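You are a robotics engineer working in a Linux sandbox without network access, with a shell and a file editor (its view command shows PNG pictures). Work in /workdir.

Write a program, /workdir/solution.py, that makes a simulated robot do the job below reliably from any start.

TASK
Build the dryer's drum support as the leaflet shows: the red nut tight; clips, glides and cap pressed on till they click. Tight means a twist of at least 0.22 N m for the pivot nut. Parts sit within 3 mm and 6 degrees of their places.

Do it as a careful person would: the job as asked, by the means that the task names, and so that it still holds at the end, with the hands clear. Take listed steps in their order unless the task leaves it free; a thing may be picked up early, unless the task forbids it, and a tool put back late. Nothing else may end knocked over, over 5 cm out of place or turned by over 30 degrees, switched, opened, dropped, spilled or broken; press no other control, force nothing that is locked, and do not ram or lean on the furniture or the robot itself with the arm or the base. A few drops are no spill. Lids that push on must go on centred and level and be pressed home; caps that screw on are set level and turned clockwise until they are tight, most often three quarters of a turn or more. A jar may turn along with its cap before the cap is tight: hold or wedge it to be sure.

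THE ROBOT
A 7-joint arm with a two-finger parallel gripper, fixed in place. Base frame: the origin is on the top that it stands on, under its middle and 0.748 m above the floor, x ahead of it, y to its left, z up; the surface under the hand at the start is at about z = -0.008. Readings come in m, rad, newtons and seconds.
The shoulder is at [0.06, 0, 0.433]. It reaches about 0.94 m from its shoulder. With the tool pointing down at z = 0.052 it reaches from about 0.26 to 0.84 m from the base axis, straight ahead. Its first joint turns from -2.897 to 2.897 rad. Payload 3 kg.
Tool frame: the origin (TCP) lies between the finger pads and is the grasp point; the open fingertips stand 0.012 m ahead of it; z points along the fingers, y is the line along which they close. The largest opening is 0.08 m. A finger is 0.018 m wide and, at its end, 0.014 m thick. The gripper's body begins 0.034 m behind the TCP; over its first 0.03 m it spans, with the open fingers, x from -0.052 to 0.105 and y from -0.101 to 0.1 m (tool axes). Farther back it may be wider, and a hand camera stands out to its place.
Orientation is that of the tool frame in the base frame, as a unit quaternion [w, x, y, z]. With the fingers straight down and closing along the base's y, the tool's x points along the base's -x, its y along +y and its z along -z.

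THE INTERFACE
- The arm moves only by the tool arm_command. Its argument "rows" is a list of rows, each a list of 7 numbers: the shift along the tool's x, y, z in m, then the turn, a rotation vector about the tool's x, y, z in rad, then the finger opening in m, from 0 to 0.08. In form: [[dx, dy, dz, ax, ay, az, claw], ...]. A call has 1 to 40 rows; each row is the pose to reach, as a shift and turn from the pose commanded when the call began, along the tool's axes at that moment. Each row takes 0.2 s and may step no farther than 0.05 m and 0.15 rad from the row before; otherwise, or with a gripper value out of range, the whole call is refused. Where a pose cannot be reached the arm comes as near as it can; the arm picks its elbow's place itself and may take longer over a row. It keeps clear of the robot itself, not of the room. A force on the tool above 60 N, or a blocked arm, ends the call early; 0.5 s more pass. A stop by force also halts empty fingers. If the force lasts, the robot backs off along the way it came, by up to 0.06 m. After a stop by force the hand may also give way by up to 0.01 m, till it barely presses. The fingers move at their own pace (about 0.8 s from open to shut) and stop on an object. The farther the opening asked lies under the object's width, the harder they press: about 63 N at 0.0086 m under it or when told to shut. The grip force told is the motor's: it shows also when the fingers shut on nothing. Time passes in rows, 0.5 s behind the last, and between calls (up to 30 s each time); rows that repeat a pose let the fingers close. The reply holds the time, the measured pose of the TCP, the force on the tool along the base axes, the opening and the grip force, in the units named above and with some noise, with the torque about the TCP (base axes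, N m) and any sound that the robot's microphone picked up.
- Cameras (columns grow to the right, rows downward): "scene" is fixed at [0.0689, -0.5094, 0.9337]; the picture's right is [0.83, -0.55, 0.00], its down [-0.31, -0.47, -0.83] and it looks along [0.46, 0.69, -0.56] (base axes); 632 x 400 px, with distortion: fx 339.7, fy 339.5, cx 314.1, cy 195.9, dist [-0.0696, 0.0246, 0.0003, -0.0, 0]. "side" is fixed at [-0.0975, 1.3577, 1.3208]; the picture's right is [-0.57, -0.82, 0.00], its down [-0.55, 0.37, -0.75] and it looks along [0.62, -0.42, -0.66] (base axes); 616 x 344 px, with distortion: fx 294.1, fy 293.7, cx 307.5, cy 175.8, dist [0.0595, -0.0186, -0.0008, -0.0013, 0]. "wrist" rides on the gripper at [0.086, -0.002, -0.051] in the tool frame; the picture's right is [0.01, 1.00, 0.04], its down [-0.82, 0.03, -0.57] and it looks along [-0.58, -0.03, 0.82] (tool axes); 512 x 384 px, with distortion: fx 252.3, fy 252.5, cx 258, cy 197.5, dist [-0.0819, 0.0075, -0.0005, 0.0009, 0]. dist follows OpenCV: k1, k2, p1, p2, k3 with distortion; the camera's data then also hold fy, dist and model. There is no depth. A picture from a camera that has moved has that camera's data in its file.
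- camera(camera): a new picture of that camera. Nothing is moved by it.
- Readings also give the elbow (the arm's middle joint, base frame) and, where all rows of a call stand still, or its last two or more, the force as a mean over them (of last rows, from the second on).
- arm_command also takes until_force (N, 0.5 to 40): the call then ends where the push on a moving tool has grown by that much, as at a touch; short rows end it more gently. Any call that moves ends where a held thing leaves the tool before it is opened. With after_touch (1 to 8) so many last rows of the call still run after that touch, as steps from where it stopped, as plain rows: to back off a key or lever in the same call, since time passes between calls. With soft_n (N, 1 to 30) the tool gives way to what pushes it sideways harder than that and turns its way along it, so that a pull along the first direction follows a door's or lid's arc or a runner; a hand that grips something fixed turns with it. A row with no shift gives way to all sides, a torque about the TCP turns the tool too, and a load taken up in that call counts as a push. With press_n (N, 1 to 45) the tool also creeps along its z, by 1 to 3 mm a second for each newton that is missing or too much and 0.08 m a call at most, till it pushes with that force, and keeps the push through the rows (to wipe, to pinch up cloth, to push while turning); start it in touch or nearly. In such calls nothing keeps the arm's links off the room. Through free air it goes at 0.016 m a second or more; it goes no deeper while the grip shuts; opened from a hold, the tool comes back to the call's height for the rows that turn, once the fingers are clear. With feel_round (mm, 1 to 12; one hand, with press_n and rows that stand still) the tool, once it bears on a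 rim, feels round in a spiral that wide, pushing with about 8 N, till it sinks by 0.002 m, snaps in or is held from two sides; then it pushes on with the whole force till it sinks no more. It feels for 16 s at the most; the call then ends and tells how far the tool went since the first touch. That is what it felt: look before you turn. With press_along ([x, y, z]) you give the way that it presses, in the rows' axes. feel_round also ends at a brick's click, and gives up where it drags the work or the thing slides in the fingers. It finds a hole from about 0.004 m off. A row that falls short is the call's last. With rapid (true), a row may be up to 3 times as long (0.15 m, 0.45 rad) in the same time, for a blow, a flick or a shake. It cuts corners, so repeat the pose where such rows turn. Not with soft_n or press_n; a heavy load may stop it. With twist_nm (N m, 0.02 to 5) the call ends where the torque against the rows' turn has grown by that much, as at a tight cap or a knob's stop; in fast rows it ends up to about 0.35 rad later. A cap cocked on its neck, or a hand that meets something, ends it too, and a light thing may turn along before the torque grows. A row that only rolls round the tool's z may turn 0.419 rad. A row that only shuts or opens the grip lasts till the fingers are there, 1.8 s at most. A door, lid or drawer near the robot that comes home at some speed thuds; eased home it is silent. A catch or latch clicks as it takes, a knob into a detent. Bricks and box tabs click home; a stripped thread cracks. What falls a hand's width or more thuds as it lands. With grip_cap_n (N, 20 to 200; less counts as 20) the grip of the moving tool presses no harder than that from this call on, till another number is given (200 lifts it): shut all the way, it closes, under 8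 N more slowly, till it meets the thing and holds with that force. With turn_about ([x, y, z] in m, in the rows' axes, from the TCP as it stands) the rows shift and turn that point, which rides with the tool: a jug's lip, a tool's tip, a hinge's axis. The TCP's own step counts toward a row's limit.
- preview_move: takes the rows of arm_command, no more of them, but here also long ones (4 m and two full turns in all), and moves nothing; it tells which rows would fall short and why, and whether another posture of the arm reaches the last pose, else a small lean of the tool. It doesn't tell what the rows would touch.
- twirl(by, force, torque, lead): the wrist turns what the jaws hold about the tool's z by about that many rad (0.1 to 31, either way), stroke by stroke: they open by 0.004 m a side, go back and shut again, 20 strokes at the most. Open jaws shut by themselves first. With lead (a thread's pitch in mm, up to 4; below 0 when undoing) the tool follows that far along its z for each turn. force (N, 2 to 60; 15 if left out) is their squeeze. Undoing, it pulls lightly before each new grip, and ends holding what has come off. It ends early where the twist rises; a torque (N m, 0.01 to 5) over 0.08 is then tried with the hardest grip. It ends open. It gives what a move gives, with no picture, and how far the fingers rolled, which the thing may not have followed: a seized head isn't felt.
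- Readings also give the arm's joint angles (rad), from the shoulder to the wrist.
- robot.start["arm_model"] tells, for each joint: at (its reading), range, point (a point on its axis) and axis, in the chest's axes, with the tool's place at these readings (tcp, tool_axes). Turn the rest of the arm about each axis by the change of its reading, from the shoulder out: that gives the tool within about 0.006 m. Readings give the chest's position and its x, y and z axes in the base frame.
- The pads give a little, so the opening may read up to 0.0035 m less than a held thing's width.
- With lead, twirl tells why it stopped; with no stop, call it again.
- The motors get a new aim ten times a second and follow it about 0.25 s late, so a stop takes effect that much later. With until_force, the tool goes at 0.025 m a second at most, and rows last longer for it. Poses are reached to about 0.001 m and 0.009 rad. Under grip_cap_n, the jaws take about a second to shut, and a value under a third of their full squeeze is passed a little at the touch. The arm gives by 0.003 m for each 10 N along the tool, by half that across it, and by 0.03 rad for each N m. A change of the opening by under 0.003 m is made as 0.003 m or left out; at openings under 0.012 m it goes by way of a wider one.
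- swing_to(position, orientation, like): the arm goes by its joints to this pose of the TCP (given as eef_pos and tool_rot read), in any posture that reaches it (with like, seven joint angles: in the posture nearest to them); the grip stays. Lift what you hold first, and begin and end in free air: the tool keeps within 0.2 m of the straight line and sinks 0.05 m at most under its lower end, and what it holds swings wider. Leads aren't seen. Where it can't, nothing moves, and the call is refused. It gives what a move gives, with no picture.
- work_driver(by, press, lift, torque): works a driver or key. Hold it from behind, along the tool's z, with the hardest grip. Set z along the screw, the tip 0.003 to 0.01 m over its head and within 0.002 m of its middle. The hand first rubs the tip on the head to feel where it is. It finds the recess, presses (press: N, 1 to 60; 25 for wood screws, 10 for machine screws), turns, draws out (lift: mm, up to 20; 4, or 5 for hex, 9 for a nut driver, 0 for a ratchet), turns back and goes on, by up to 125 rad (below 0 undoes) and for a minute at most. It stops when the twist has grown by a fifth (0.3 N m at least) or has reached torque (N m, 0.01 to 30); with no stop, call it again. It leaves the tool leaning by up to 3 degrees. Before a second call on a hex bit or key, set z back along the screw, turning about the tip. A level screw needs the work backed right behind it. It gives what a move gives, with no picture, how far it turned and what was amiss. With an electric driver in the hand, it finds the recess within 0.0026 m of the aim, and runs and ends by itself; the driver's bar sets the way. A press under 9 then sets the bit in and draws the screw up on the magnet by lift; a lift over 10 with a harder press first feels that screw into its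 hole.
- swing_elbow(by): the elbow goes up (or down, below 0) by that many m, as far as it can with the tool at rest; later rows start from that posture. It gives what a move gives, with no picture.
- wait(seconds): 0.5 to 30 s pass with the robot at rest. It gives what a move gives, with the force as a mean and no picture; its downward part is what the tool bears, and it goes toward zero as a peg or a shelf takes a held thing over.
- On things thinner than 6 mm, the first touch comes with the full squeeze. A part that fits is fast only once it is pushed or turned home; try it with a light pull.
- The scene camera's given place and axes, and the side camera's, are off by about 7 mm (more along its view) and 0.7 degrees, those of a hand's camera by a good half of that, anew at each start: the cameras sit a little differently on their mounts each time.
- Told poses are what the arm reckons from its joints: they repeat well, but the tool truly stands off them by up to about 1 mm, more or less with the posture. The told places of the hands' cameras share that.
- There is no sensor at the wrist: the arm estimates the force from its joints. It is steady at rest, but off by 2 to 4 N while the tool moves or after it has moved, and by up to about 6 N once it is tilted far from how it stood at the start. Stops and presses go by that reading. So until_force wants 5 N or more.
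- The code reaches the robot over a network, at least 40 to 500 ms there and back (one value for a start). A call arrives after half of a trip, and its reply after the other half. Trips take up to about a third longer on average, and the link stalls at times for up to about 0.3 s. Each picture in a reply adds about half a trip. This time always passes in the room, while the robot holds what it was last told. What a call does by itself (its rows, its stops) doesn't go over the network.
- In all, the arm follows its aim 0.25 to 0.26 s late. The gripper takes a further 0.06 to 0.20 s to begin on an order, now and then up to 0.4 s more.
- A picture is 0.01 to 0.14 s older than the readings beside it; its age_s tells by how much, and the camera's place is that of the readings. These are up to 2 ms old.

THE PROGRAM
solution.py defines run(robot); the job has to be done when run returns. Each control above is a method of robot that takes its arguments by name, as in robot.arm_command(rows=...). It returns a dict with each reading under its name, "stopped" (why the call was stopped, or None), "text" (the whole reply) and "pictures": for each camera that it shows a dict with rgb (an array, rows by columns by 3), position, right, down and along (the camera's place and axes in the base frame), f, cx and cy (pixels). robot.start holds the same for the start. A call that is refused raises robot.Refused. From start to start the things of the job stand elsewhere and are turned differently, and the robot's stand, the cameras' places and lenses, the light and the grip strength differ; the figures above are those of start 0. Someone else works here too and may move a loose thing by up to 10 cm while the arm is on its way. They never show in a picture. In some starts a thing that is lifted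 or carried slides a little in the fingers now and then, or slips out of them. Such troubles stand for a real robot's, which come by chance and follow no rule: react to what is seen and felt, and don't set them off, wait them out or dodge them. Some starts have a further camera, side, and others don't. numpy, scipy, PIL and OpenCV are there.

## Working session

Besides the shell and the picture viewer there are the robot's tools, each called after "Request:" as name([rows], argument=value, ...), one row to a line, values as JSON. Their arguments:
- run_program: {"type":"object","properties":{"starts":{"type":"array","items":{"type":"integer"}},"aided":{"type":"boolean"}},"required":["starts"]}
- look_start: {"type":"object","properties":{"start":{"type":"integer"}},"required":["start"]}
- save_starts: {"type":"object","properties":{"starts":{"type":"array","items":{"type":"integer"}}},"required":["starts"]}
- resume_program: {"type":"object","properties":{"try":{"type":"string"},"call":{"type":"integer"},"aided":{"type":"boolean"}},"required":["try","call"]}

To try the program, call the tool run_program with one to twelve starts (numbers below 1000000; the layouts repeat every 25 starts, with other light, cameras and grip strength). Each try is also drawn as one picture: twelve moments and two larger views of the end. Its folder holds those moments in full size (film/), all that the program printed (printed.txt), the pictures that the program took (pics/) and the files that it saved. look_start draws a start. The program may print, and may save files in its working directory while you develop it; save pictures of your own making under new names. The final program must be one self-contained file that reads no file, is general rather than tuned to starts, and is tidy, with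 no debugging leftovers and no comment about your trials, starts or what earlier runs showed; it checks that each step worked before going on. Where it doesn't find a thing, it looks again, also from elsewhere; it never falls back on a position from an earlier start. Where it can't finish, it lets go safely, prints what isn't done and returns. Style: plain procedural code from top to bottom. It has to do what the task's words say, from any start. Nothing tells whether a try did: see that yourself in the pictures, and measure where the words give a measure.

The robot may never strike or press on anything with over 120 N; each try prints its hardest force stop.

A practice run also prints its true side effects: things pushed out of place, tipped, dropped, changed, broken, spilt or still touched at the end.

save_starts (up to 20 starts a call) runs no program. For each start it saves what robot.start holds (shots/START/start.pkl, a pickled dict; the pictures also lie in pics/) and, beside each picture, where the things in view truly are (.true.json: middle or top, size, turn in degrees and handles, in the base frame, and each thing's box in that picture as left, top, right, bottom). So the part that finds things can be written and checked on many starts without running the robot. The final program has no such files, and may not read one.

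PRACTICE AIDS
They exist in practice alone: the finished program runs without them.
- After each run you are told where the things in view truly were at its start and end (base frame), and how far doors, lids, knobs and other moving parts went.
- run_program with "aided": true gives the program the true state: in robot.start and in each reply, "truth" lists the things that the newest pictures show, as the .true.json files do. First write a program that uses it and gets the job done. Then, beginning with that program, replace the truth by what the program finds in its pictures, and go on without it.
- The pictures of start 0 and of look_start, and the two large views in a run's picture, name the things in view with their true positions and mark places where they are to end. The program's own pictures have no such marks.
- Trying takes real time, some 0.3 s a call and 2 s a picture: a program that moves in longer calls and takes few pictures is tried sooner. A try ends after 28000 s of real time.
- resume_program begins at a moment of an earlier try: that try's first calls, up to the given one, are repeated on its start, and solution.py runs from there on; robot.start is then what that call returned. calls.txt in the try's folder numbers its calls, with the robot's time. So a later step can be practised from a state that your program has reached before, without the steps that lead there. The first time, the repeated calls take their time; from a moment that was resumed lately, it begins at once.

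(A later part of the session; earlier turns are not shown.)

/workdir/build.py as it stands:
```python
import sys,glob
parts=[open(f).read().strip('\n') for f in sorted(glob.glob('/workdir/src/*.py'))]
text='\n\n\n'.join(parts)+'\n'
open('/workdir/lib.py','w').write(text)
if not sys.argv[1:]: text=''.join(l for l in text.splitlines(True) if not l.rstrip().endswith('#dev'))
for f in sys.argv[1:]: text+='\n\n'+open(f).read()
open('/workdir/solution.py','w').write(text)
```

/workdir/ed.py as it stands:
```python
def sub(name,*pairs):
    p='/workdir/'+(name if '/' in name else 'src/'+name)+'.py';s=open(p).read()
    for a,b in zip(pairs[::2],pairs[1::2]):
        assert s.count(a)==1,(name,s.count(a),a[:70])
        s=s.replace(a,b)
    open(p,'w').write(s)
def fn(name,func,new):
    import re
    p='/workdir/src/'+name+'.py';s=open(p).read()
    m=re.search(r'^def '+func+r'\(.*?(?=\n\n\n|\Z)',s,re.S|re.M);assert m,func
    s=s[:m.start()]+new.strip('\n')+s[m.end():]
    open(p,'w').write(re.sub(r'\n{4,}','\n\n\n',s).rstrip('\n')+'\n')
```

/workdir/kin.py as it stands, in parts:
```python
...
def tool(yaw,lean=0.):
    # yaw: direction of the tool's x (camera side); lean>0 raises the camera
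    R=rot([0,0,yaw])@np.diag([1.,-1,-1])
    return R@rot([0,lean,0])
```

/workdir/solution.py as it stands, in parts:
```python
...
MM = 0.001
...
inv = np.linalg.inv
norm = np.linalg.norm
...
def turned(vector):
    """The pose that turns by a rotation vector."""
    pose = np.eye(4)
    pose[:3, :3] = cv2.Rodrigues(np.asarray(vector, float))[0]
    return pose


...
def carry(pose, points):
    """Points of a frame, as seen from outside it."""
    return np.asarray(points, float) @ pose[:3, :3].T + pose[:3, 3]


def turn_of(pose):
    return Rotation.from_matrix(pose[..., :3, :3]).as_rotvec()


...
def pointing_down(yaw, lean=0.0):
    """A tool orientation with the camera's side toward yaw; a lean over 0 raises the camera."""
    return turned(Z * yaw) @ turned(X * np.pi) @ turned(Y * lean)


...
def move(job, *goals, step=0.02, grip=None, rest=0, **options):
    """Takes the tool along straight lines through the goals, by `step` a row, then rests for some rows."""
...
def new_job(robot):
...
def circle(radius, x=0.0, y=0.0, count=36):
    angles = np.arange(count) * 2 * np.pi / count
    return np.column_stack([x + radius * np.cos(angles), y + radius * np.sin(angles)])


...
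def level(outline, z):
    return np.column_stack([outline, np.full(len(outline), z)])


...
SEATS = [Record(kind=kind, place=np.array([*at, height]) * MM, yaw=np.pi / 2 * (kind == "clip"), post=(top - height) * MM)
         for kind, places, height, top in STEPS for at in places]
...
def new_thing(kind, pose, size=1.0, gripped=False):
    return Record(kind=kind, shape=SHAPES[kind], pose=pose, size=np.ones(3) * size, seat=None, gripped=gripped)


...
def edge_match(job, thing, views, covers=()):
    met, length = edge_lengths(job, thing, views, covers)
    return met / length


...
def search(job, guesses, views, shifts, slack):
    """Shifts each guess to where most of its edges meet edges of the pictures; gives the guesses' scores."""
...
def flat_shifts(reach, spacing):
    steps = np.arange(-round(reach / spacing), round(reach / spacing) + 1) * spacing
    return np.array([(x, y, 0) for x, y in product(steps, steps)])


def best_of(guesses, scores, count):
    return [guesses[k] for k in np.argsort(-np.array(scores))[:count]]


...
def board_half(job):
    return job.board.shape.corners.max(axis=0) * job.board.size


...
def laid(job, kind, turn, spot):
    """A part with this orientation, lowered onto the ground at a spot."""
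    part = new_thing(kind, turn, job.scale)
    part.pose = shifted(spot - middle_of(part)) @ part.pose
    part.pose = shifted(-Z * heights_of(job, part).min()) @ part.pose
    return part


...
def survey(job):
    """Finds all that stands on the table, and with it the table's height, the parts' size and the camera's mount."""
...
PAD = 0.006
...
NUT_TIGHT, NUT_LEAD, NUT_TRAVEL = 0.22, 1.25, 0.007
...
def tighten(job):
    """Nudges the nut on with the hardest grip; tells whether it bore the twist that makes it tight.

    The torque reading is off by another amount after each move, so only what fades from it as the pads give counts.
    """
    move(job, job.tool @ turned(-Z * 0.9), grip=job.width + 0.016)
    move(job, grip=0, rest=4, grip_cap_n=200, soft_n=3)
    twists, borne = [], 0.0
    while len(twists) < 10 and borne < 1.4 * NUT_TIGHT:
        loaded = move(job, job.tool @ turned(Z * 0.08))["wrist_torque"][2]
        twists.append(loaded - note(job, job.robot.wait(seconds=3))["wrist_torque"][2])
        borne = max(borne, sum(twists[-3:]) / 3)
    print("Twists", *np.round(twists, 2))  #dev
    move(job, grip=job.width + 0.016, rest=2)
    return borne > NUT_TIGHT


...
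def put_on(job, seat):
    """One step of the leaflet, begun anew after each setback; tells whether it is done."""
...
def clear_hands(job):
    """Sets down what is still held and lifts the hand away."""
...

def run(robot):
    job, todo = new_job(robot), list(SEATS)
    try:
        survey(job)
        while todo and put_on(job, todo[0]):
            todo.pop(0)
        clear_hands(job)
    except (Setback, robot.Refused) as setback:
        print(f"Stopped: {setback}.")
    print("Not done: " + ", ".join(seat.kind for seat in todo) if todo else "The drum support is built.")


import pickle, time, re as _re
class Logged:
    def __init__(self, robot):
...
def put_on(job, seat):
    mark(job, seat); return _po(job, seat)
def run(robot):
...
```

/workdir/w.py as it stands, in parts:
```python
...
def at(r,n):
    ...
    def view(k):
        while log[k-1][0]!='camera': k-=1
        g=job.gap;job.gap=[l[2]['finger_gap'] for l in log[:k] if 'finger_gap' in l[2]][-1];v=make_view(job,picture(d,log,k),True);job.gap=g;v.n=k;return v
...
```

```bash
cd /workdir && cat src/50_find.py src/58_survey.py
```

```text
# ---------------------------------------------------------------- finding things

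HUES = {"red": (-0.1, 0.7), "orange": (-0.85, 0.42), "yellow": (-1.38, 0.25), "green": (-2.92, 0.55), "blue": (2.27, 0.5)}


def ramp(value, zero, one):
    return np.clip((value - zero) / (one - zero), 0, 1)


def brightest(view):
    """The colour of the light and plain parts of a picture."""
    pixels = view.rgb[::4, ::4].reshape(-1, 3).astype(float) + 1
    plain = pixels[(pixels.min(axis=1) > 0.75 * pixels.max(axis=1)) & (pixels.max(axis=1) < 250)]
    plain = plain if len(plain) > 100 else pixels
    return np.median(plain[plain.sum(axis=1) >= np.percentile(plain.sum(axis=1), 60)], axis=0)


def tint(job, view, name):
    """From 0 to 1, how much each pixel has the named colour."""
    if name not in view.maps:
        white = brightest(view) if job.white is None or view.tool is None else job.white
        rgb = cv2.GaussianBlur(view.rgb.astype(np.float32), (0, 0), 0.7) / white.astype(np.float32) + 0.04
        warm, cool, light = np.log(rgb[..., 0] / rgb[..., 1]), np.log(rgb[..., 2] / rgb[..., 1]), rgb.mean(axis=2)
        if name in HUES:
            hue, width = HUES[name]
            off = np.abs((np.arctan2(cool, warm) - hue + np.pi) % (2 * np.pi) - np.pi)
            least = 0.14 if name == "green" else 0.2
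            view.maps[name] = ramp(off, 1.3 * width, 0.7 * width) * ramp(np.hypot(warm, cool), least, 1.6 * least)
        elif name == "black":
            view.maps[name] = ramp(light, 0.55, 0.42) * ramp(np.hypot(warm + 0.02, cool - 0.08), 0.26, 0.16)
        else:
            view.maps[name] = ramp(light, 0.25, 0.4) * ramp(np.hypot(warm, cool - 0.03), 0.24, 0.14)
    return view.maps[name]


def edge_maps(view, slack):
    """For eight directions, from 0 to 1, whether an edge lies within about `slack` pixels."""
    if ("edges", slack) not in view.maps:
        right, down = slopes(view)
        straight, crossed = (right ** 2 - down ** 2).sum(axis=2), 2 * (right * down).sum(axis=2)
        power, direction = np.hypot(straight, crossed), np.arctan2(crossed, straight)
        maps = []
        for angle in np.arange(8) * np.pi / 4:
            found = (power / (power + 12) * ramp(np.cos(direction - angle), 0.5, 0.9)).astype(np.float32)
            found = cv2.GaussianBlur(cv2.dilate(found, np.ones((2 * slack - 1, 2 * slack - 1))), (0, 0), 0.6 * slack)
            found[[0, -1]] = found[:, [0, -1]] = 0.3
            maps.append(found)
        view.maps["edges", slack] = np.array(maps, np.float16)
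    return view.maps["edges", slack]


def search(job, guesses, views, shifts, slack):
    """Shifts each guess to where most of its edges meet edges of the pictures; gives the guesses' scores."""
    scores = []
    for guess in guesses:
        score = np.zeros(len(shifts))
        for view in views:
            edges = seen_edges(job, view, guess)
            if len(edges.pixels) > 5:
                along = np.cumsum(edges.lengths)
                some = np.searchsorted(along, (np.arange(56) + 0.5) / 56 * along[-1])
                points = carry(edges.into, edges.local[some]) + (shifts @ camera_pose(job, view)[:3, :3])[:, None]
                pixels = np.clip(np.rint(to_pixels(view, points)), 0, np.array(view.rgb.shape[1::-1]) - 1).astype(int)
                direction = np.rint(np.arctan2(*edges.normals[some].T[::-1]) * 8 / np.pi).astype(int) % 8
                met = edge_maps(view, slack)[direction, pixels[..., 1], pixels[..., 0]].mean(axis=1, dtype=float)
                score += edges.share * (met - 0.3)
        guess.pose = shifted(shifts[np.argmax(score)]) @ guess.pose
        scores.append(score.max() / len(views))
    return np.array(scores)


def flat_shifts(reach, spacing):
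    steps = np.arange(-round(reach / spacing), round(reach / spacing) + 1) * spacing
    return np.array([(x, y, 0) for x, y in product(steps, steps)])


def best_of(guesses, scores, count):
    return [guesses[k] for k in np.argsort(-np.array(scores))[:count]]


def rough_board(job, views):
    """The board as the rectangle round the green that the pictures show on the table, or None."""
    grid = flat_grid(shifted((0.35, 0, job.table + 0.01)), 0.7, 1.0, 0.004)
    green = np.zeros(grid.shape[:2], np.uint8)
    for view in views:
        values, shown = plan_view(job, view, tint(job, view, "green"), grid)
        green |= shown & (values > 0.5)
    green = cv2.morphologyEx(green, cv2.MORPH_OPEN, np.ones((4, 4)))
    count, labels, stats, _ = cv2.connectedComponentsWithStats(green)
    areas = stats[1:, cv2.CC_STAT_AREA]
    if count < 2 or areas.max() < 400:
        return None
    points = grid[np.isin(labels, 1 + np.flatnonzero(areas > 0.15 * areas.max()))]
    (x, y), sides, degrees = cv2.minAreaRect(points[:, :2].astype(np.float32))
    yaw = np.radians(degrees) + (np.pi / 2 if sides[0] < sides[1] else 0)
    return new_thing("board", placed(turned(Z * yaw), (x, y, job.table)),
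                     np.array([max(sides) / MM / MAT[0], min(sides) / MM / MAT[1], 1]))


def board_half(job):
    return job.board.shape.corners.max(axis=0) * job.board.size


def find_bracket(job, views):
    """The bracket: first the rectangle of its plate, then which way round its posts stand."""
    guesses = [new_thing("plate", job.board.pose @ placed(turned(Z * yaw), Z * 0.008), size)
               for yaw, size in product(np.arange(40) * np.pi / 40, (0.94, 1.0, 1.06))]
    guesses = best_of(guesses, search(job, guesses, views[:1], flat_shifts(0.24, 0.01), 3), 10)
    search(job, guesses, views, flat_shifts(0.015, 0.003), 2)
    for guess in guesses:
        fit(job, [guess], views, [freedom(0.03, 0.1, 0.01, 0.01, grow=0.03)], (7, 5, 4, 3))
    plate = max(guesses, key=lambda guess: search(job, [guess], views, np.zeros((1, 3)), 2)[0])
    guesses = [new_thing("bracket", plate.pose @ turned(Z * yaw), plate.size) for yaw in (0, np.pi)]
    return max(guesses, key=lambda guess: search(job, [guess], views, np.zeros((1, 3)), 2)[0])


def find_leaflet(job, views):
    """The leaflet stands beside one of the board's long sides and faces it."""
    guesses = [new_thing("leaflet", job.board.pose @ turned(Z * side) @ placed(turned(Z * yaw), (x, 0.33, 0)))
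               for side, x, yaw in product((0, np.pi), (-0.12, 0, 0.12), np.arange(-7, 8) * 0.05)]
    guesses = best_of(guesses, search(job, guesses, views, flat_shifts(0.09, 0.007), 2), 6)
    for guess in guesses:
        fit(job, [guess], views, [freedom(0, 0.05, 0.01)], (6, 4, 3, 2))
    return max(guesses, key=lambda guess: edge_match(job, guess, views, job.things))


def find_basket(job, views):
    """The basket stands off the board's left end, as seen when facing the leaflet."""
    guesses = [new_thing("basket", job.board.pose @ placed(turned(Z * yaw), (-0.5, 0.13, 0)), size)
               for size, yaw in product((0.94, 1.0, 1.06), np.arange(-5, 6) * 0.07)]
    guesses = [new_thing("basket", guess.pose, np.array([wide, long, 1]))
               for guess in best_of(guesses, search(job, guesses, views, flat_shifts(0.11, 0.005), 2), 2)
               for wide, long in product(np.arange(0.9, 1.11, 0.04), repeat=2)]
    guesses = best_of(guesses, search(job, guesses, views, flat_shifts(0.032, 0.004), 2), 5)
    for guess in guesses:
        fit(job, [guess], views, [freedom(0, 0.03, 0.01, 0, (0.02, 0.02, 0.04))], (6, 4, 3, 2, 2), job.things)
    return max(guesses, key=lambda guess: edge_match(job, guess, views, job.things))


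def carry_along(job, before):
    """What sits on the bracket goes where the bracket has gone."""
    for part in job.things:
        if part.seat:
            part.pose = job.bracket.pose @ inv(before) @ part.pose


def seems_moved(job, thing, view):
    edges = seen_edges(job, view, thing, job.things)
    return edges.lengths.sum() > 150 and edge_match(job, thing, [view], job.things) < 0.38


def find_again(job, thing, views):
    """Finds the bracket, the leaflet or the basket near where it was."""
    covers = [other for other in others(job.things, [thing]) if not other.seat]
    guesses = [new_thing(thing.kind, thing.pose @ turned(Z * yaw), thing.size) for yaw in np.arange(-14, 15) * 0.05]
    guesses = best_of(guesses, search(job, guesses, views, flat_shifts(0.12, 0.005), 2), 4)
    guesses.append(new_thing(thing.kind, thing.pose, thing.size))
    free = freedom(0.03, 0.05, 0.01, 0.005) if thing is job.bracket else freedom(0, 0.05, 0.01)
    for guess in guesses:
        fit(job, [guess], views, [free], (7, 5, 4, 3, 2, 1.5), covers)
    before = job.bracket.pose
    was = thing.pose  #dev
    thing.pose = max(guesses, key=lambda guess: edge_match(job, guess, views, covers)).pose
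    carry_along(job, before)
    keep(job, "again " + thing.kind, views[-1], [thing], inv(was) @ thing.pose)  #dev
# ---------------------------------------------------------------- looking round

BOARD_FREEDOM = freedom(0, 0.03, 0.01, 0.01, (0.03, 0.03, 0))
MOUNT_FREEDOM = freedom(0.007, 0.007, 0.004, 0.004)


def looks(job, aims):
    """The pictures of those aims of look_at that the arm can take."""
    return [view for view in (look_at(job, *aim) for aim in aims) if view]


def looks_over(job, places, distance, slant=0.0):
    """Pictures of places on and round the board, beginning at the nearer end of the list."""
    points = carry(job.board.pose, level(np.array(places), 0))
    if norm(points[-1] - job.tool[:3, 3]) < norm(points[0] - job.tool[:3, 3]):
        points = points[::-1]
    return looks(job, [(point, distance, slant) for point in points])


def looks_at_bracket(job):
    middle = middle_of(job.bracket)
    return looks(job, [(middle, 0.28, 0.45, heading(-middle) + side) for side in (-1.5, 0, 1.5)])


def overview(job):
    """Finds the board and the leaflet from high up."""
    views = [make_view(job, picture, name == "wrist") for name, picture in job.robot.start["pictures"].items()]
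    move(job, shifted(Z * max(0.0, 0.42 - job.tool[2, 3])) @ job.tool, step=0.04)
    job.unseen = 0.28
    board = rough_board(job, views)
    aims = [board.pose[:3, 3]] if board else []
    views = []
    for aim in aims + [np.array([0.45, y, 0]) for y in (0, 0.35, -0.35)]:
        views += looks(job, [(aim, 0.6, 0, heading(-aim), 0.3)])
        job.board = rough_board(job, views)
        if job.board and np.abs(job.board.size - 1).max() < 0.15:
            break
    else:
        raise Setback("the board was not found")
    job.things.append(job.board)
    across = job.board.pose[:3, 1]
    views += looks(job, [(carry(job.board.pose, (0, 0.25 * side, 0.08)), 0.5, 0.7, heading(-side * across))
                         for side in (1, -1)])
    job.leaflet = find_leaflet(job, views)
    job.things.append(job.leaflet)
    if carry(inv(job.board.pose), job.leaflet.pose[:3, 3])[1] < 0:
        job.board.pose = job.board.pose @ turned(Z * np.pi)
    return views


def survey(job):
    """Finds all that stands on the table, and with it the table's height, the parts' size and the camera's mount."""
    far = overview(job)
    job.unseen = 0.125
    near = looks_over(job, [(-0.4, 0.1), (-0.22, -0.04), (0, 0.06), (0.2, -0.06), (0.34, 0.02)], 0.33)
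    job.white = np.median([brightest(view) for view in near], axis=0)
    fit(job, [job.board], far + near, [BOARD_FREEDOM], (10, 8, 6, 4), job.things, MOUNT_FREEDOM)
    job.table = job.board.pose[2, 3]
    job.bracket = find_bracket(job, far[:1] + near)
    job.things.append(job.bracket)
    near += looks_at_bracket(job)
    fit(job, [job.board, job.bracket], far + near, [BOARD_FREEDOM, freedom(0.03, 0.03, 0.005, 0.005, grow=0.02)],
        (6, 4, 3, 2, 2, 1.5), job.things, MOUNT_FREEDOM)
    job.table, job.scale, job.hand = job.board.pose[2, 3], job.bracket.size[0], hand_points(job.mount)
    job.leaflet.pose[2, 3] = job.table
    fit(job, [job.leaflet], far + near, [freedom(0, 0.05, 0.01)], (6, 4, 3, 2))
    job.basket = find_basket(job, far + near)
    job.things.append(job.basket)
    for part in find_parts(job, missing_kinds(job), near, job.board.pose, 0.52, 0.38):
        note_stick(job, part)
    job.unseen = 0.035


def take_stock(job, spot, distance=0.33, slant=0.0):
    """Looks over the surroundings of a spot, and finds anew what has been moved there; gives the views."""
    views = looks(job, [(spot, distance, slant)])
    for view in views:
        for thing in (job.leaflet, job.basket, job.bracket):
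            if seems_moved(job, thing, view):
                print("   moved?", thing.kind, round(edge_match(job, thing, [view], job.things), 2))  #dev
                find_again(job, thing, views + looks(job, [(middle_of(thing), 0.42, 0.4, heading(-thing.pose[:3, 1]))]))
        gone = [part for part in loose_parts(job)
                if views_of(job, middle_of(part), views, 1) and likeness(job, part, views) < 0.3]
        job.things = others(job.things, gone)
        if missing_kinds(job):
            print("   gone", [part.kind for part in gone], "missing", missing_kinds(job), "@", job.robot.n)  #dev
            find_parts(job, missing_kinds(job), views, shifted(spot), 0.2, 0.2)
    return views


def look_closely(job, part, views):
    """Looks at a part from several sides till it is clear how it lies; None if it is not there."""
    side, first = None, middle_of(part)
    for count in (1, 2, 3):
        spot = middle_of(part)
        views = looks(job, [(spot, 0.12 + part.shape.radius, 0.75 * (count != 2), side)]) + views
        job.things = others(job.things, [part])
        part = part_at(job, part.kind, spot, views, count > 1) if views else part
        closely(job, part, spot, views)  #dev
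        if not views or part.score < 0.18 + 0.1 * count:
            job.blanks.append((part.kind, first))
            return None
        job.things.append(part)
        if part.score > (0.6 if count > 1 or part.kind == "glide" else 0.72) and part.lead > 0.16 / count:
            break
        side = heading(job.tool[:3, 0]) + np.pi / 2 * (count - 1)
    note_stick(job, part)
    return part


def seek(job, kind):
    """Finds a loose part of a kind: where one was last seen, else all over the table."""
    places = carry(job.board.pose, level(list(product((-0.39, -0.13, 0.13, 0.39), (-0.27, -0.04, 0.19))), 0))
    for distance, slant in ((0.33, 0.0), (0.24, 0.6)):
        spots, job.blanks = list(places), []
        while spots and len(job.blanks) < 8:
            known = job.last_seen or [middle_of(part) for part in loose_parts(job, kind)]
            spot = min(known or spots, key=lambda spot: norm(spot - job.tool[:3, 3]))
            spots, job.last_seen = others(spots, [spot]), []
            views = take_stock(job, spot, distance, slant)
            part = min(loose_parts(job, kind), key=lambda part: norm(middle_of(part) - spot), default=None)
            if part and norm(middle_of(part) - spot) < 0.2:
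                spot, part = middle_of(part), look_closely(job, part, views_of(job, middle_of(part), views, 1))
                if part:
                    return part
                job.last_seen = [spot]
    raise Setback(f"the {kind} was not found")
```

```bash
cd /workdir && cat src/55_parts.py src/60_plan.py
```

```text
# ---------------------------------------------------------------- finding the loose parts

COLOURS = {"idler arm": "orange", "roller": "black", "clip": "blue", "spacer": "yellow", "nut": "red", "washer": "red",
           "pulley": "grey", "glide": "grey", "cap": "black"}
LOOKS_LIKE = {"nut": "washer", "washer": "nut"}
CELL = 1.5 * MM
UPRIGHT, INVERTED, ON_SIDE, ON_END = np.eye(4), turned(X * np.pi), turned(X * np.pi / 2), turned(-Y * np.pi / 2)

# The faces that a part can lie on, each with the turn after which it looks the same again.
FACES = {
    "glide": [(UPRIGHT, np.pi), (INVERTED, np.pi), (ON_SIDE, 2 * np.pi), (ON_END, 2 * np.pi)],
    "spacer": [(UPRIGHT, 0), (ON_SIDE, np.pi)],
    "roller": [(UPRIGHT, 0), (INVERTED, 0), (ON_SIDE, 2 * np.pi)],
    "washer": [(UPRIGHT, 0)],
    "clip": [(UPRIGHT, 2 * np.pi / 3), (ON_END, np.pi)],
    "idler arm": [(UPRIGHT, 2 * np.pi), (ON_SIDE, 2 * np.pi), (inv(ON_SIDE), 2 * np.pi)],
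    "nut": [(UPRIGHT, 0), (INVERTED, 0), (ON_SIDE, 2 * np.pi)],
    "pulley": [(UPRIGHT, 0), (ON_SIDE, np.pi)],
    "cap": [(UPRIGHT, 0), (INVERTED, 0), (ON_SIDE, 2 * np.pi)],
}


def ground(job, points):
    """The height of the table, the board or the bracket's plate under the points."""
    height = np.full(points.shape[:-1], job.table)
    for thing in (job.board, job.bracket):
        corner = thing.shape.blocks[0][2] * thing.size
        local = carry(inv(thing.pose), points)
        local[..., 2] = corner[2]
        height = np.where((np.abs(local) <= corner).all(axis=-1), carry(thing.pose, local)[..., 2], height)
    return height


def heights_of(job, thing):
    """How high the thing's edge points stand over the ground."""
    points = carry(thing.pose, thing.shape.points * thing.size)
    return points[:, 2] - ground(job, points)


def laid(job, kind, turn, spot):
    """A part with this orientation, lowered onto the ground at a spot."""
    part = new_thing(kind, turn, job.scale)
    part.pose = shifted(spot - middle_of(part)) @ part.pose
    part.pose = shifted(-Z * heights_of(job, part).min()) @ part.pose
    return part


def board_edge(job, point):
    """How far a point lies outside the board's nearest edge, and the way out."""
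    local = carry(inv(job.board.pose), point)[:2]
    outside = np.abs(local) - board_half(job)[:2]
    axis = np.argmax(outside)
    return outside[axis], job.board.pose[:3, axis] * np.sign(local[axis])


def make_plans(job, views, frame, half_x, half_y):
    """A grid a little over the ground, and each view drawn on it, with weights for how well it shows the points."""
    grid = flat_grid(frame, half_x, half_y, CELL)
    grid[..., 2] = cv2.blur(ground(job, grid), (7, 7)) + 0.015
    coarse, plans = grid[2::5, 2::5], []
    for view in views:
        eye, pixels = camera_pose(job, view)[:3, 3], project(job, view, grid)
        hidden = np.any([hidden_by(thing, coarse.reshape(-1, 3), eye) for thing in job.things], axis=0)
        shown = 1 - cv2.resize(hidden.reshape(coarse.shape[:2]).astype(np.float32), grid.shape[1::-1])
        weight = shown * inside(view, pixels) * sample(open_field(job, view), pixels) / norm(grid - eye, axis=2) ** 3
        plans.append(Record(view=view, pixels=pixels, rgb=sample(view.rgb, pixels), weight=np.float32(weight), maps={}))
    return grid, plans


def outlines(plans, length, width):
    """For each of eight directions, how well edges close round each point at this length and width."""
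    edges = sum(edge_maps(plan, 2) * plan.weight for plan in plans) / (3 + sum(plan.weight for plan in plans))

    def both_sides(k, distance):
        step = np.rint(circle(distance / 2 / CELL, count=16)[k, ::-1]).astype(int)
        blurred = cv2.GaussianBlur(edges[k], (0, 0), 1)
        return np.roll(blurred, step, axis=(0, 1)) * np.roll(blurred, -step, axis=(0, 1))

    return np.array([np.sqrt(both_sides(k, length) * both_sides((k + 4) % 8, width)) for k in range(8)])


def spots_of(job, kind, grid, plans):
    """The free places where the plans show something of this kind's colour and size, the likeliest first."""
    length, width = np.ptp(SHAPES[kind].corners, axis=0)[:2] * job.scale
    colour = (sum(sample(tint(job, plan.view, COLOURS[kind]), plan.pixels) * plan.weight for plan in plans)
              / (3 + sum(plan.weight for plan in plans)))
    value = cv2.GaussianBlur(colour, (0, 0), 0.3 * width / CELL)
    if kind == "glide":
        value *= outlines(plans, length - MM, width - MM).max(axis=0)
    elif kind in ("roller", "pulley"):
        value *= outlines(plans, length, width).mean(axis=0) + 0.3 * outlines(plans, length, 0.02).max(axis=0)
    else:
        value = np.maximum(0, value - cv2.GaussianBlur(colour, (0, 0), 0.7 * width / CELL))
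    value = cv2.GaussianBlur(value, (0, 0), 0.3 * length / CELL if kind == "idler arm" else 1)
    peaks = (value == cv2.dilate(value, np.ones((int(width / CELL) | 1,) * 2))) & (value > 0.015)
    return grid[peaks][np.argsort(-value[peaks])]


def is_taken(job, spot):
    """Whether a spot lies in or right by something that is known already."""
    low = [thing for thing in job.things if thing.kind in ("board", "bracket", "stick")]
    return any(distance_to(obstacle, spot - Z * 0.008) < 0.004 for obstacle in obstacles_of(job, low)[1:])


def is_blank(job, kind, spot):
    """Whether a closer look has shown that no part of this kind lies at a spot."""
    return any(kind == sought and norm((spot - where)[:2]) < 0.015 for sought, where in job.blanks)


def views_of(job, spot, views, count):
    """The views that show a spot best."""
    good, covers = [], [thing for thing in job.things if norm(middle_of(thing) - spot) > MM]
    for view in views:
        eye = camera_pose(job, view)[:3, 3]
        around = spot + level(circle(0.015, count=8), 0)
        shown = plan_view(job, view, open_field(job, view), around[None])[1].mean()
        if shown > 0.5 and not any(hidden_by(thing, spot[None], eye)[0] for thing in covers):
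            good.append((norm(eye - spot) / shown, view))
    return [view for _, view in sorted(good, key=lambda pair: pair[0])[:count]]


def guesses_at(job, kind, spot, leaning):
    """Groups of ways in which a part may lie at a spot, each with its tilt and its lift by a stick.

    A part may be tilted over the board's edge or, if `leaning`, in any direction.
    """
    radius = SHAPES[kind].radius * job.scale
    outside, outward = board_edge(job, spot)
    ways_to_lie = [(spot, 0.0, outward)]
    if -0.014 < outside < radius + 0.008:
        ways_to_lie = [(spot + outward * (radius + 0.02), np.arcsin(min(share * board_half(job)[2] / radius, 0.65)), outward)
                       for share in (0, 0.55, 0.9)]
        ways_to_lie += [(spot - outward * 0.02, 0.0, outward)] * int(outside < 0.012)
    if leaning:
        ways_to_lie += [(spot, 0.35, downhill) for downhill in level(circle(1, count=6), 0)]
    for (face, period), (place, tilt, downhill), lift in product(FACES[kind], ways_to_lie, (0, STICK * MM)):
        if not lift or kind == "washer" and not tilt:
            yaws = np.linspace(0, period, int(period * radius / 0.004) + 1, endpoint=False)
            group = [laid(job, kind, turned(np.cross(Z, downhill) * tilt) @ turned(Z * yaw) @ face, place) for yaw in yaws]
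            for guess in group:
                guess.pose = shifted(spot - place + Z * lift) @ guess.pose
            yield group, tilt, lift


def resting(thing, tilt, turn, slide, rise, normal=Z):
    """The freedom of a thing that rests with any of its faces against a plane."""
    up = (normal @ thing.pose[:3, :3]) ** 2
    return np.concatenate([tilt + up * (turn - tilt), slide + up * (rise - slide), np.zeros(4)]) + 1e-7


def colour_match(job, part, views):
    """How much more the part's outline holds of its colour than the fringe round it."""
    values = []
    for view in views:
        outline = outline_of(job, view, [part])
        core = cv2.erode(outline, np.ones((3, 3), np.uint8))
        fringe = cv2.dilate(outline, np.ones((7, 7), np.uint8)) - cv2.dilate(outline, np.ones((3, 3), np.uint8))
        colour = tint(job, view, COLOURS[part.kind])
        within, around = (cv2.mean(colour, mask & open_field(job, view))[0] for mask in (core, fringe))
        values.append(within * (1.6 if part.kind == "roller" else 1) - around * (COLOURS[part.kind] in HUES))
    return min(1.0, np.mean(values) / 0.7)


def plausibility(job, part, views):
    """From 0 to 1, whether a part has its colour and is not sunk into the ground."""
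    return (0.4 + 0.6 * colour_match(job, part, views)) * ramp(np.percentile(heights_of(job, part), 10), -0.009, -0.003)


def likeness(job, part, views):
    return edge_match(job, part, views, job.things) * plausibility(job, part, views)


def part_at(job, kind, spot, views, leaning=False):
    """The part of this kind that best explains the views at a spot, with its score and its lead over other faces."""
    found = []
    shifts = flat_shifts(0.008 + 0.2 * SHAPES[kind].radius, 2 * MM)
    for group, tilt, lift in guesses_at(job, kind, spot, leaning):
        for guess in best_of(group, search(job, group, views[:2], shifts, 2), 2):
            free = resting(guess, 0.1, 0.1, 0.004, 0.0015) if tilt else resting(guess, 0.005, 0.1, 0.004, 0.0005)
            fit(job, [guess], views, [free], (5, 3, 2, 1.5), job.things)
            afloat = ramp(abs(heights_of(job, guess).min() - lift), 1.2 * MM, 5 * MM)
            guess.weight = (evidence(job, guess, views, job.things) * plausibility(job, guess, views)
                            * (1 - 0.08 * (tilt > 0) - 0.25 * afloat)) + 1e-9
            found.append(guess)
    best = max(found, key=lambda guess: guess.weight)
    rivals = [guess.weight for guess in found if abs(guess.pose[2, 2] - best.pose[2, 2]) > 0.6]
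    best.score, best.lead = likeness(job, best, views), 1 - max(rivals, default=0) / best.weight
    return best


def note_stick(job, part):
    """A washer that is raised off the board lies on a stick, which runs across the board."""
    if part.kind == "washer" and heights_of(job, part).min() > STICK * MM / 2:
        stick = new_thing("stick", placed(job.board.pose, part.pose[:3, 3] - Z * STICK * MM))
        if all(norm(middle_of(thing) - middle_of(stick)) > 0.025 for thing in job.things if thing.kind == "stick"):
            job.things.append(stick)


def loose_parts(job, kind=None):
    return [thing for thing in others(job.things, [job.held])
            if thing.kind in COLOURS and not thing.seat and kind in (None, thing.kind)]


def missing_kinds(job):
    """The kinds of the parts whose whereabouts are not known, each as often as it is missing."""
    known = [thing.kind for thing in job.things]
    return [kind for kind, places, _, _ in STEPS for _ in range(len(places) - known.count(kind))]


def find_parts(job, kinds, views, frame, half_x, half_y):
    """Takes note of the parts that the views show in an area; `kinds` names each as often as it is sought."""
    grid, plans = make_plans(job, views, frame, half_x, half_y)
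    parts = []
    for kind in [kind for kind in COLOURS if kind in kinds]:
        found = []
        for spot in [spot for spot in spots_of(job, kind, grid, plans)[:30] if not is_taken(job, spot)][:8]:
            near = views_of(job, spot, views, 3)
            if near and sum(part.score > 0.68 for part in found) < kinds.count(kind):
                part = part_at(job, kind, spot, near)
                if kind not in LOOKS_LIKE or part.score > part_at(job, LOOKS_LIKE[kind], spot, near).score:
                    twins = [other for other in found if norm(middle_of(other) - middle_of(part)) < 0.015]
                    found = others(found, twins) + [max(twins + [part], key=lambda twin: twin.score)]
        found = [part for part in found if part.score > 0.45 and not is_taken(job, middle_of(part) + Z * 0.008)
                 and not is_blank(job, kind, middle_of(part))]
        found = best_of(found, [part.score for part in found], kinds.count(kind))
        job.things += found
        parts += found
    return parts
# ---------------------------------------------------------------- planning grips

def turns_about_z(count):
    return np.array([turned(Z * 2 * np.pi * k / count) for k in range(count)])


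def hold(point, width, side=0.0, spare=4, cost=0.0):
    """Where a part can be held, in mm: the point between the pads, and how much less deep will also do."""
    return Record(point=np.array(point) * MM, width=width * MM, side=side, spare=spare, cost=cost)


ALIKE = {kind: turns_about_z({"glide": 2, "clip": 3, "idler arm": 1}.get(kind, 24)) for kind in COLOURS}
HOLDS = {
    "glide": [hold((0, 0, 9), 16, spare=6), hold((0, 0, 9), 32, np.pi / 2, spare=6, cost=0.4)],
    "spacer": [hold((0, 0, 8), 22, spare=6)],
    "roller": [hold((0, 0, 26), 26), hold((0, 0, 10), 74, cost=3)],
    "washer": [hold((0, 0, 3.8), 28)],
    "clip": [hold((3.3, 0, 7.5), 27, side) for side in (np.pi / 2, -np.pi / 2)],
    "idler arm": [hold((x, 0, 7.5), 28, side, cost=abs(x + 5) / 25 + (side == 0)) for x in (-5, 14, -25) for side in (np.pi, 0)]
    + [hold((ARM_AXLE, 0, 26), 10, side, spare=0, cost=5) for side in np.arange(12) * np.pi / 6],
    "nut": [hold((0, 0, 11), 30, spare=6)],
    "pulley": [hold((0, 0, 13), 52, spare=6)],
    "cap": [hold((0, 0, 8.5), 20, spare=6)],
}
PAD = 0.006
APPROACH = 0.055
DETOUR = 4.0
LET_DROP = {"spacer": 0.018}


def orientations(kind):
    """Holds with the hand's lean, roll and skew against the part, the squarest first."""
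    skews = (0,) if len(ALIKE[kind]) > 3 else (0, 0.25, -0.25, 0.45, -0.45)
    choices = [Record(hold=at, lean=step * np.pi / 36, roll=roll, skew=skew, square=not (roll or skew),
                      cost=at.cost + 0.22 * abs(step) + 0.4 * max(0, abs(step) - 22) + 8 * (abs(roll) + abs(skew)))
               for at, step, roll, skew in product(HOLDS[kind], range(-36, 36), (0, 0.13, -0.13, 0.26, -0.26, 0.4, -0.4), skews)]
    return sorted(choices, key=lambda choice: choice.cost + DETOUR * (not choice.square))


def grip_access(job, part, choice, obstacles):
    """The best way to take a part with this orientation of the hand, or None."""
    at, width = choice.hold, choice.hold.width * job.scale
    square, askew = (shifted(at.point * part.size) @ pointing_down(at.side + skew) @ turned(X * roll) @ turned(Y * choice.lean)
                     for roll, skew in ((0, 0), (choice.roll, choice.skew)))
    frames = part.pose @ ALIKE[part.kind] @ askew
    frames = frames[(frames[:, 2, 2] < -0.55) & (np.abs(frames[:, 2, 1]) < 0.42)]
    if not len(frames):
        return None
    # A leaning finger best takes the part with its lower corner.
    up = unit(frames[:, 2, :3].mean(axis=0) * (1, 0, 1))
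    corner = 0.008 * np.clip(up[0] / 0.45, -1, 1)
    asides = [(corner, 0.0)] + [(aside, 1.5) for aside in (-0.005, 0.0, 0.005) if abs(aside - corner) > 0.0025]
    backs = range(0, at.spare + 1, 2)
    shifts = np.array([shifted(X * aside - Z * (PAD + 0.005) + up * (back - 5) * MM)
                       for (aside, _), back in product(asides, backs)])
    costs = np.array([cost + 0.3 * back for (_, cost), back in product(asides, backs)])
    own = blocks_of(new_thing(part.kind, np.eye(4), part.size))
    fits = clearance(own, swept(askew @ shifts, job.hand)) > 2 * MM
    gaps = [gap for gap in sorted({min(OPEN, width + more) for more in (0.016, 0.009, 0.004)}, reverse=True)
            if clearance(own, swept(askew @ shifts[:1], finger_points(gap)))[0] > 0.4 * MM]
    if not gaps or not fits.any():
        return None
    tools = (frames[:, None] @ shifts[fits]).reshape(-1, 4, 4)
    access = best_access(job, tools, tools @ shifted(-Z * APPROACH), gaps, width, obstacles, np.tile(costs[fits], len(frames)))
    if access:
        access.in_hand, access.width = inv(square @ shifts[fits][access.index % fits.sum()]), width
    return access


def tightness(room):
    return 1.5 * (1 - room / 0.015) ** 2 + 6 * ramp(room, 4 * MM, 0)


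def best_access(job, tools, starts, gaps, width, obstacles, costs=0.0):
    """The best of these tool poses that the hand can go to in a straight line from its start, or None.

    The fingers need room at one of the gaps, and on their way from there to the width.
    """
    fingers = np.array([clearance(obstacles, swept(tools, finger_points(gap)), enough=MM) > 0.4 * MM for gap in gaps + [width]])
    stretch = norm(tools[:, :3, 3] - 0.21 * tools[:, :3, 2] - job.arm.shoulder, axis=1)
    room = np.where(fingers[:-1].any(axis=0) & fingers[-1] & (stretch < 0.815), 0.015, 0)
    for share in (0, 0.15, 0.35, 0.65, 1):
        free = room > 0
        if free.any():
            poses = tools[free] + share * (starts[free] - tools[free])
            room[free] = np.minimum(room[free], clearance(obstacles, swept(poses, job.hand), enough=0.015))
    narrower = fingers.argmax(axis=0)
    costs = costs + 0.4 * narrower
    free = np.array([k for k in np.argsort(costs + tightness(room)) if room[k] > 0])
    if not len(free):
        return None
    free = free[np.unique(tools[free, :3, :3].round(3), axis=0, return_index=True)[1]]
    index, joints = postures(job.arm, tools[free])
    if not len(index):
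        return None
    index = free[index]
    before, reached = solve_joints(job.arm, starts[index], joints)
    room = np.minimum(room[index], link_clearance(job, obstacles, joints) - 3 * MM)
    costs = (costs[index] + tightness(room) + np.maximum(strain(job.arm, joints), strain(job.arm, before))
             + 0.05 * np.abs(before - job.joints).max(axis=1))
    for failed in job.failed:
        costs += 1.5 * (np.abs(before - failed).max(axis=1) < 0.2)
    costs[~reached | (room <= 0)] = np.inf
    best = np.argmin(costs)
    if costs[best] == np.inf:
        return None
    return Record(index=index[best], tool=tools[index[best]], start=starts[index[best]], joints=before[best],
                  room=room[best],  #dev
                  cost=costs[best], gap=gaps[narrower[index[best]]])


def base_of(job, seat):
    """The thing that bears a seat's post."""
    arms = [thing for thing in job.things if thing.kind == "idler arm" and thing.seat]
    return arms[0] if arms and seat.kind in ("pulley", "cap") else job.bracket


def seat_pose(job, seat):
    base = base_of(job, seat)
    return base.pose @ placed(turned(Z * seat.yaw), (seat.place - (base.seat.place if base.seat else 0)) * job.scale)


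def seat_access(job, part, seat, in_hand, width):
    """The best way to bring a part that is held like this to its place, or None."""
    pose, lowest = seat_pose(job, seat), LET_DROP.get(part.kind, 0.0) + (3.5 * MM if job.held else 0.5 * MM)
    tools, starts = (pose @ shifted(Z * height) @ ALIKE[part.kind] @ inv(in_hand)
                     for height in (lowest, seat.post * job.scale + 0.02))
    gaps = [min(OPEN, width + more) for more in (0.012, 0.005)]
    access = best_access(job, tools, starts, gaps, gaps[-1], obstacles_of(job, [part]))
    return access if access and access.cost < DETOUR * (2 if job.held else 1) else None


def plan_taking(job, part, seat):
    """The best way to take a part, if possible such that it can go straight to its place."""
    obstacles, best = obstacles_of(job, [part]), None
    obstacles = [one for one in obstacles if distance_to(one, middle_of(part)) < 0.17 or one.half.max() > 0.1]
    for choice in orientations(part.kind):
        if best and choice.cost + DETOUR * (not choice.square) > best.cost - 0.2:
            break
        access = grip_access(job, part, choice, obstacles)
        if access and (not best or access.cost + choice.cost < best.cost):
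            onward = choice.square and seat_access(job, part, seat, access.in_hand, access.width)
            access.why = *np.degrees([choice.lean, choice.roll, choice.skew]).round().astype(int), (carry(access.in_hand, choice.hold.point * job.scale) * 1e3).round(), f"room {access.room * 1e3:.0f}", round(access.cost, 1), onward and round(onward.cost, 1)  #dev
            access.direct = bool(onward)
            access.cost += choice.cost + (onward.cost if onward else DETOUR)
            best = access if not best or access.cost < best.cost else best
    if not best:
        raise Setback(f"there is no room to take the {part.kind}")
    return best
```

```bash
cd /workdir && python3 - <<'E'
from ed import *
fn('80_job','run','''def run(robot):
    job, todo = new_job(robot), list(SEATS)
    try:
        survey(job)
        while todo and put_on(job, todo[0]):
            todo.pop(0)
    except (Setback, robot.Refused) as setback:
        print(f"Stopped: {setback}.")
    try:
        clear_hands(job)
    except (Setback, robot.Refused) as setback:
        print(f"The hand may not be clear: {setback}.")
    print("Not done: " + ", ".join(seat.kind for seat in todo) if todo else "The drum support is built.")
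''')
sub('75_mount','''    move(job, grip=job.width + 0.016, rest=2)
    return borne > NUT_TIGHT''','''    move(job, grip=job.width + 0.016, rest=2)
    print(f"The nut bore a twist of {borne:.2f} N m.")
    return borne > NUT_TIGHT''')
E
python3 build.py; awk 'length>120{print FILENAME": "FNR": "$0}' src/*.py | grep -v '#dev'; python3 -m pyflakes solution.py 2>&1 | head; python3 - <<'E'
import re,ast
s=open('/workdir/solution.py').read()
t=ast.parse(s)
names=[n.name for n in t.body if isinstance(n,(ast.FunctionDef,ast.ClassDef))]+[x.id for n in t.body if isinstance(n,ast.Assign) for tt in n.targets for x in ast.walk(tt) if isinstance(x,ast.Name)]
print([n for n in names if len(re.findall(r'\b'+n+r'\b',s))<2])
for f in ast.walk(t):
    if isinstance(f,ast.FunctionDef):
        used={x.id for x in ast.walk(f) if isinstance(x,ast.Name) and isinstance(x.ctx,ast.Load)}
        st={x.id for x in ast.walk(f) if isinstance(x,ast.Name) and isinstance(x.ctx,ast.Store)}|{a.arg for a in f.args.args}
        if st-used-{'_'}: print(f.name,st-used-{'_'})
print(len(s.splitlines()))
E
```

```text
src/31_models.py: 44:                          [(level(circle(5.3), 22), Z), (level(circle(5.3), 0), -Z)], spacing=2.5, round_solids=[0, 1, 2]),
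src/31_models.py: 61: SEATS = [Record(kind=kind, place=np.array([*at, height]) * MM, yaw=np.pi / 2 * (kind == "clip"), post=(top - height) * MM)
src/40_fit.py: 69:     offset = offsets[best + 2] + np.clip((after - before) / np.maximum(4 * top - 2 * before - 2 * after, 1e-6), -0.6, 0.6)
src/50_find.py: 3: HUES = {"red": (-0.1, 0.7), "orange": (-0.85, 0.42), "yellow": (-1.38, 0.25), "green": (-2.92, 0.55), "blue": (2.27, 0.5)}
src/55_parts.py: 131:         ways_to_lie = [(spot + outward * (radius + 0.02), np.arcsin(min(share * board_half(job)[2] / radius, 0.65)), outward)
src/55_parts.py: 139:             group = [laid(job, kind, turned(np.cross(Z, downhill) * tilt) @ turned(Z * yaw) @ face, place) for yaw in yaws]
src/60_plan.py: 19:     "idler arm": [hold((x, 0, 7.5), 28, side, cost=abs(x + 5) / 25 + (side == 0)) for x in (-5, 14, -25) for side in (np.pi, 0)]
src/60_plan.py: 36:                for at, step, roll, skew in product(HOLDS[kind], range(-36, 36), (0, 0.13, -0.13, 0.26, -0.26, 0.4, -0.4), skews)]
src/60_plan.py: 43:     square, askew = (shifted(at.point * part.size) @ pointing_down(at.side + skew) @ turned(X * roll) @ turned(Y * choice.lean)
src/60_plan.py: 64:     access = best_access(job, tools, tools @ shifted(-Z * APPROACH), gaps, width, obstacles, np.tile(costs[fits], len(frames)))
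src/60_plan.py: 79:     fingers = np.array([clearance(obstacles, swept(tools, finger_points(gap)), enough=MM) > 0.4 * MM for gap in gaps + [width]])
src/70_handle.py: 58:         guesses = [new_thing(part.kind, pads @ turned(Y * swivel) @ inv(pads) @ view.tool @ job.in_hand, part.size, True)
src/70_handle.py: 60:         guesses = best_of(guesses, search(job, guesses, [view], flat_shifts(0.012, MM) @ view.tool[:3, [0, 2, 1]].T, 2), 5)
src/70_handle.py: 70:     if edge_match(job, part, [view]) < 0.3 or norm(turn_of(slip)) > 0.45 or norm(carry(slip, Z * PAD) - Z * PAD) > 0.008:
src/75_mount.py: 180:     """Works on a part that is on its post till it is down, has clicked if it is pressed, and is tight if it is the nut."""
python3.13: No module named pyflakes
['run']
1736
```

```bash
cd /workdir && cp solution.py /tmp/before.py && python3 - <<'E'
from ed import *
sub('31_models','''(level(circle(5.3), 0), -Z)], spacing=2.5, round_solids=[0, 1, 2]),''','''(level(circle(5.3), 0), -Z)],
                         spacing=2.5, round_solids=[0, 1, 2]),''',
'''yaw=np.pi / 2 * (kind == "clip"), post=''','''yaw=np.pi / 2 * (kind == "clip"),
                post=''')
sub('40_fit','''    offset = offsets[best + 2] + np.clip((after - before) / np.maximum(4 * top - 2 * before - 2 * after, 1e-6), -0.6, 0.6)
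''','''    bend = np.maximum(4 * top - 2 * before - 2 * after, 1e-6)
    offset = offsets[best + 2] + np.clip((after - before) / bend, -0.6, 0.6)
''')
sub('50_find','''"yellow": (-1.38, 0.25), "green"''','''"yellow": (-1.38, 0.25),
        "green"''')
sub('55_parts','''        ways_to_lie = [(spot + outward * (radius + 0.02), np.arcsin(min(share * board_half(job)[2] / radius, 0.65)), outward)
                       for share in (0, 0.55, 0.9)]
''','''        tilts = [np.arcsin(min(share * board_half(job)[2] / radius, 0.65)) for share in (0, 0.55, 0.9)]
        ways_to_lie = [(spot + outward * (radius + 0.02), tilt, outward) for tilt in tilts]
''','''            group = [laid(job, kind, turned(np.cross(Z, downhill) * tilt) @ turned(Z * yaw) @ face, place) for yaw in yaws]
''','''            tilted = turned(np.cross(Z, downhill) * tilt)
            group = [laid(job, kind, tilted @ turned(Z * yaw) @ face, place) for yaw in yaws]
''')
sub('60_plan',''' + (side == 0)) for x in (-5, 14, -25) for side in (np.pi, 0)]''',''' + (side == 0))
                  for x in (-5, 14, -25) for side in (np.pi, 0)]''',
'''    choices = [Record(hold''','''    rolls = (0, 0.13, -0.13, 0.26, -0.26, 0.4, -0.4)
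    choices = [Record(hold''','''range(-36, 36), (0, 0.13, -0.13, 0.26, -0.26, 0.4, -0.4), skews)]''','''range(-36, 36), rolls, skews)]''',
'''pointing_down(at.side + skew) @ turned(X * roll) @ turned(Y * choice.lean)
                     for roll''','''pointing_down(at.side + skew) @ turned(X * roll)
                     @ turned(Y * choice.lean) for roll''',
'''gaps, width, obstacles, np.tile(costs[fits], len(frames)))''','''gaps, width, obstacles,
                         np.tile(costs[fits], len(frames)))''',
'''enough=MM) > 0.4 * MM for gap in gaps + [width]])''','''enough=MM) > 0.4 * MM
                        for gap in gaps + [width]])''')
sub('70_handle','''        guesses = [new_thing(part.kind, pads @ turned(Y * swivel) @ inv(pads) @ view.tool @ job.in_hand, part.size, True)
                   for swivel in np.arange(-6, 7) * 0.09]
        guesses = best_of(guesses, search(job, guesses, [view], flat_shifts(0.012, MM) @ view.tool[:3, [0, 2, 1]].T, 2), 5)
''','''        swivels = [pads @ turned(Y * angle) @ inv(pads) for angle in np.arange(-6, 7) * 0.09]
        guesses = [new_thing(part.kind, swivel @ view.tool @ job.in_hand, part.size, True) for swivel in swivels]
        slides = flat_shifts(0.012, MM) @ view.tool[:3, [0, 2, 1]].T
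        guesses = best_of(guesses, search(job, guesses, [view], slides, 2), 5)
''','''    if edge_match(job, part, [view]) < 0.3 or norm(turn_of(slip)) > 0.45 or norm(carry(slip, Z * PAD) - Z * PAD) > 0.008:
''','''    if (edge_match(job, part, [view]) < 0.3 or norm(turn_of(slip)) > 0.45
            or norm(carry(slip, Z * PAD) - Z * PAD) > 0.008):
''')
sub('75_mount','''"""Works on a part that is on its post till it is down, has clicked if it is pressed, and is tight if it is the nut."""''','''"""Works on a part on its post till it is down, has clicked if it is pressed, and is tight if it is the nut."""''')
E
python3 build.py; awk 'length>120' solution.py; python3 -c "import solution"; python3 build.py dev/log.py; cat st.py
```

```text
# st.py RUNPREFIX: statistics of the fits
import sys,re,glob,collections,numpy as np
S=collections.defaultdict(list);odd=[]
for d in sorted(sum([glob.glob(f'/workdir/runs/{a}*') for a in sys.argv[1:]],[])):
    k=''
    for l in open(d+'/dev.txt'):
        if l.startswith('====='): k=l.split()[1]
        m=re.match(r'\s+(pre|hand|bracket|base|after)@(\d+) (.*) m([\d.]+)',l)
        if m:
            v=np.array(m[3].replace('|','').split(),float);S[m[1],k].append(float(m[4]))
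            if np.abs(v[:3]).max()>(2 if (m[1],k)!=('after','nut') else 8) or np.abs(v[3:]).max()>4 or float(m[4])<.55: odd.append(f'{d.split("start")[1]} {k} {l.strip()}')
for t in('pre','hand','bracket','base','after'): print(t,*[f'{k} {min(v):.2f}/{np.median(v):.2f}' for (a,k),v in S.items() if a==t])
print('\n'.join(odd))
```

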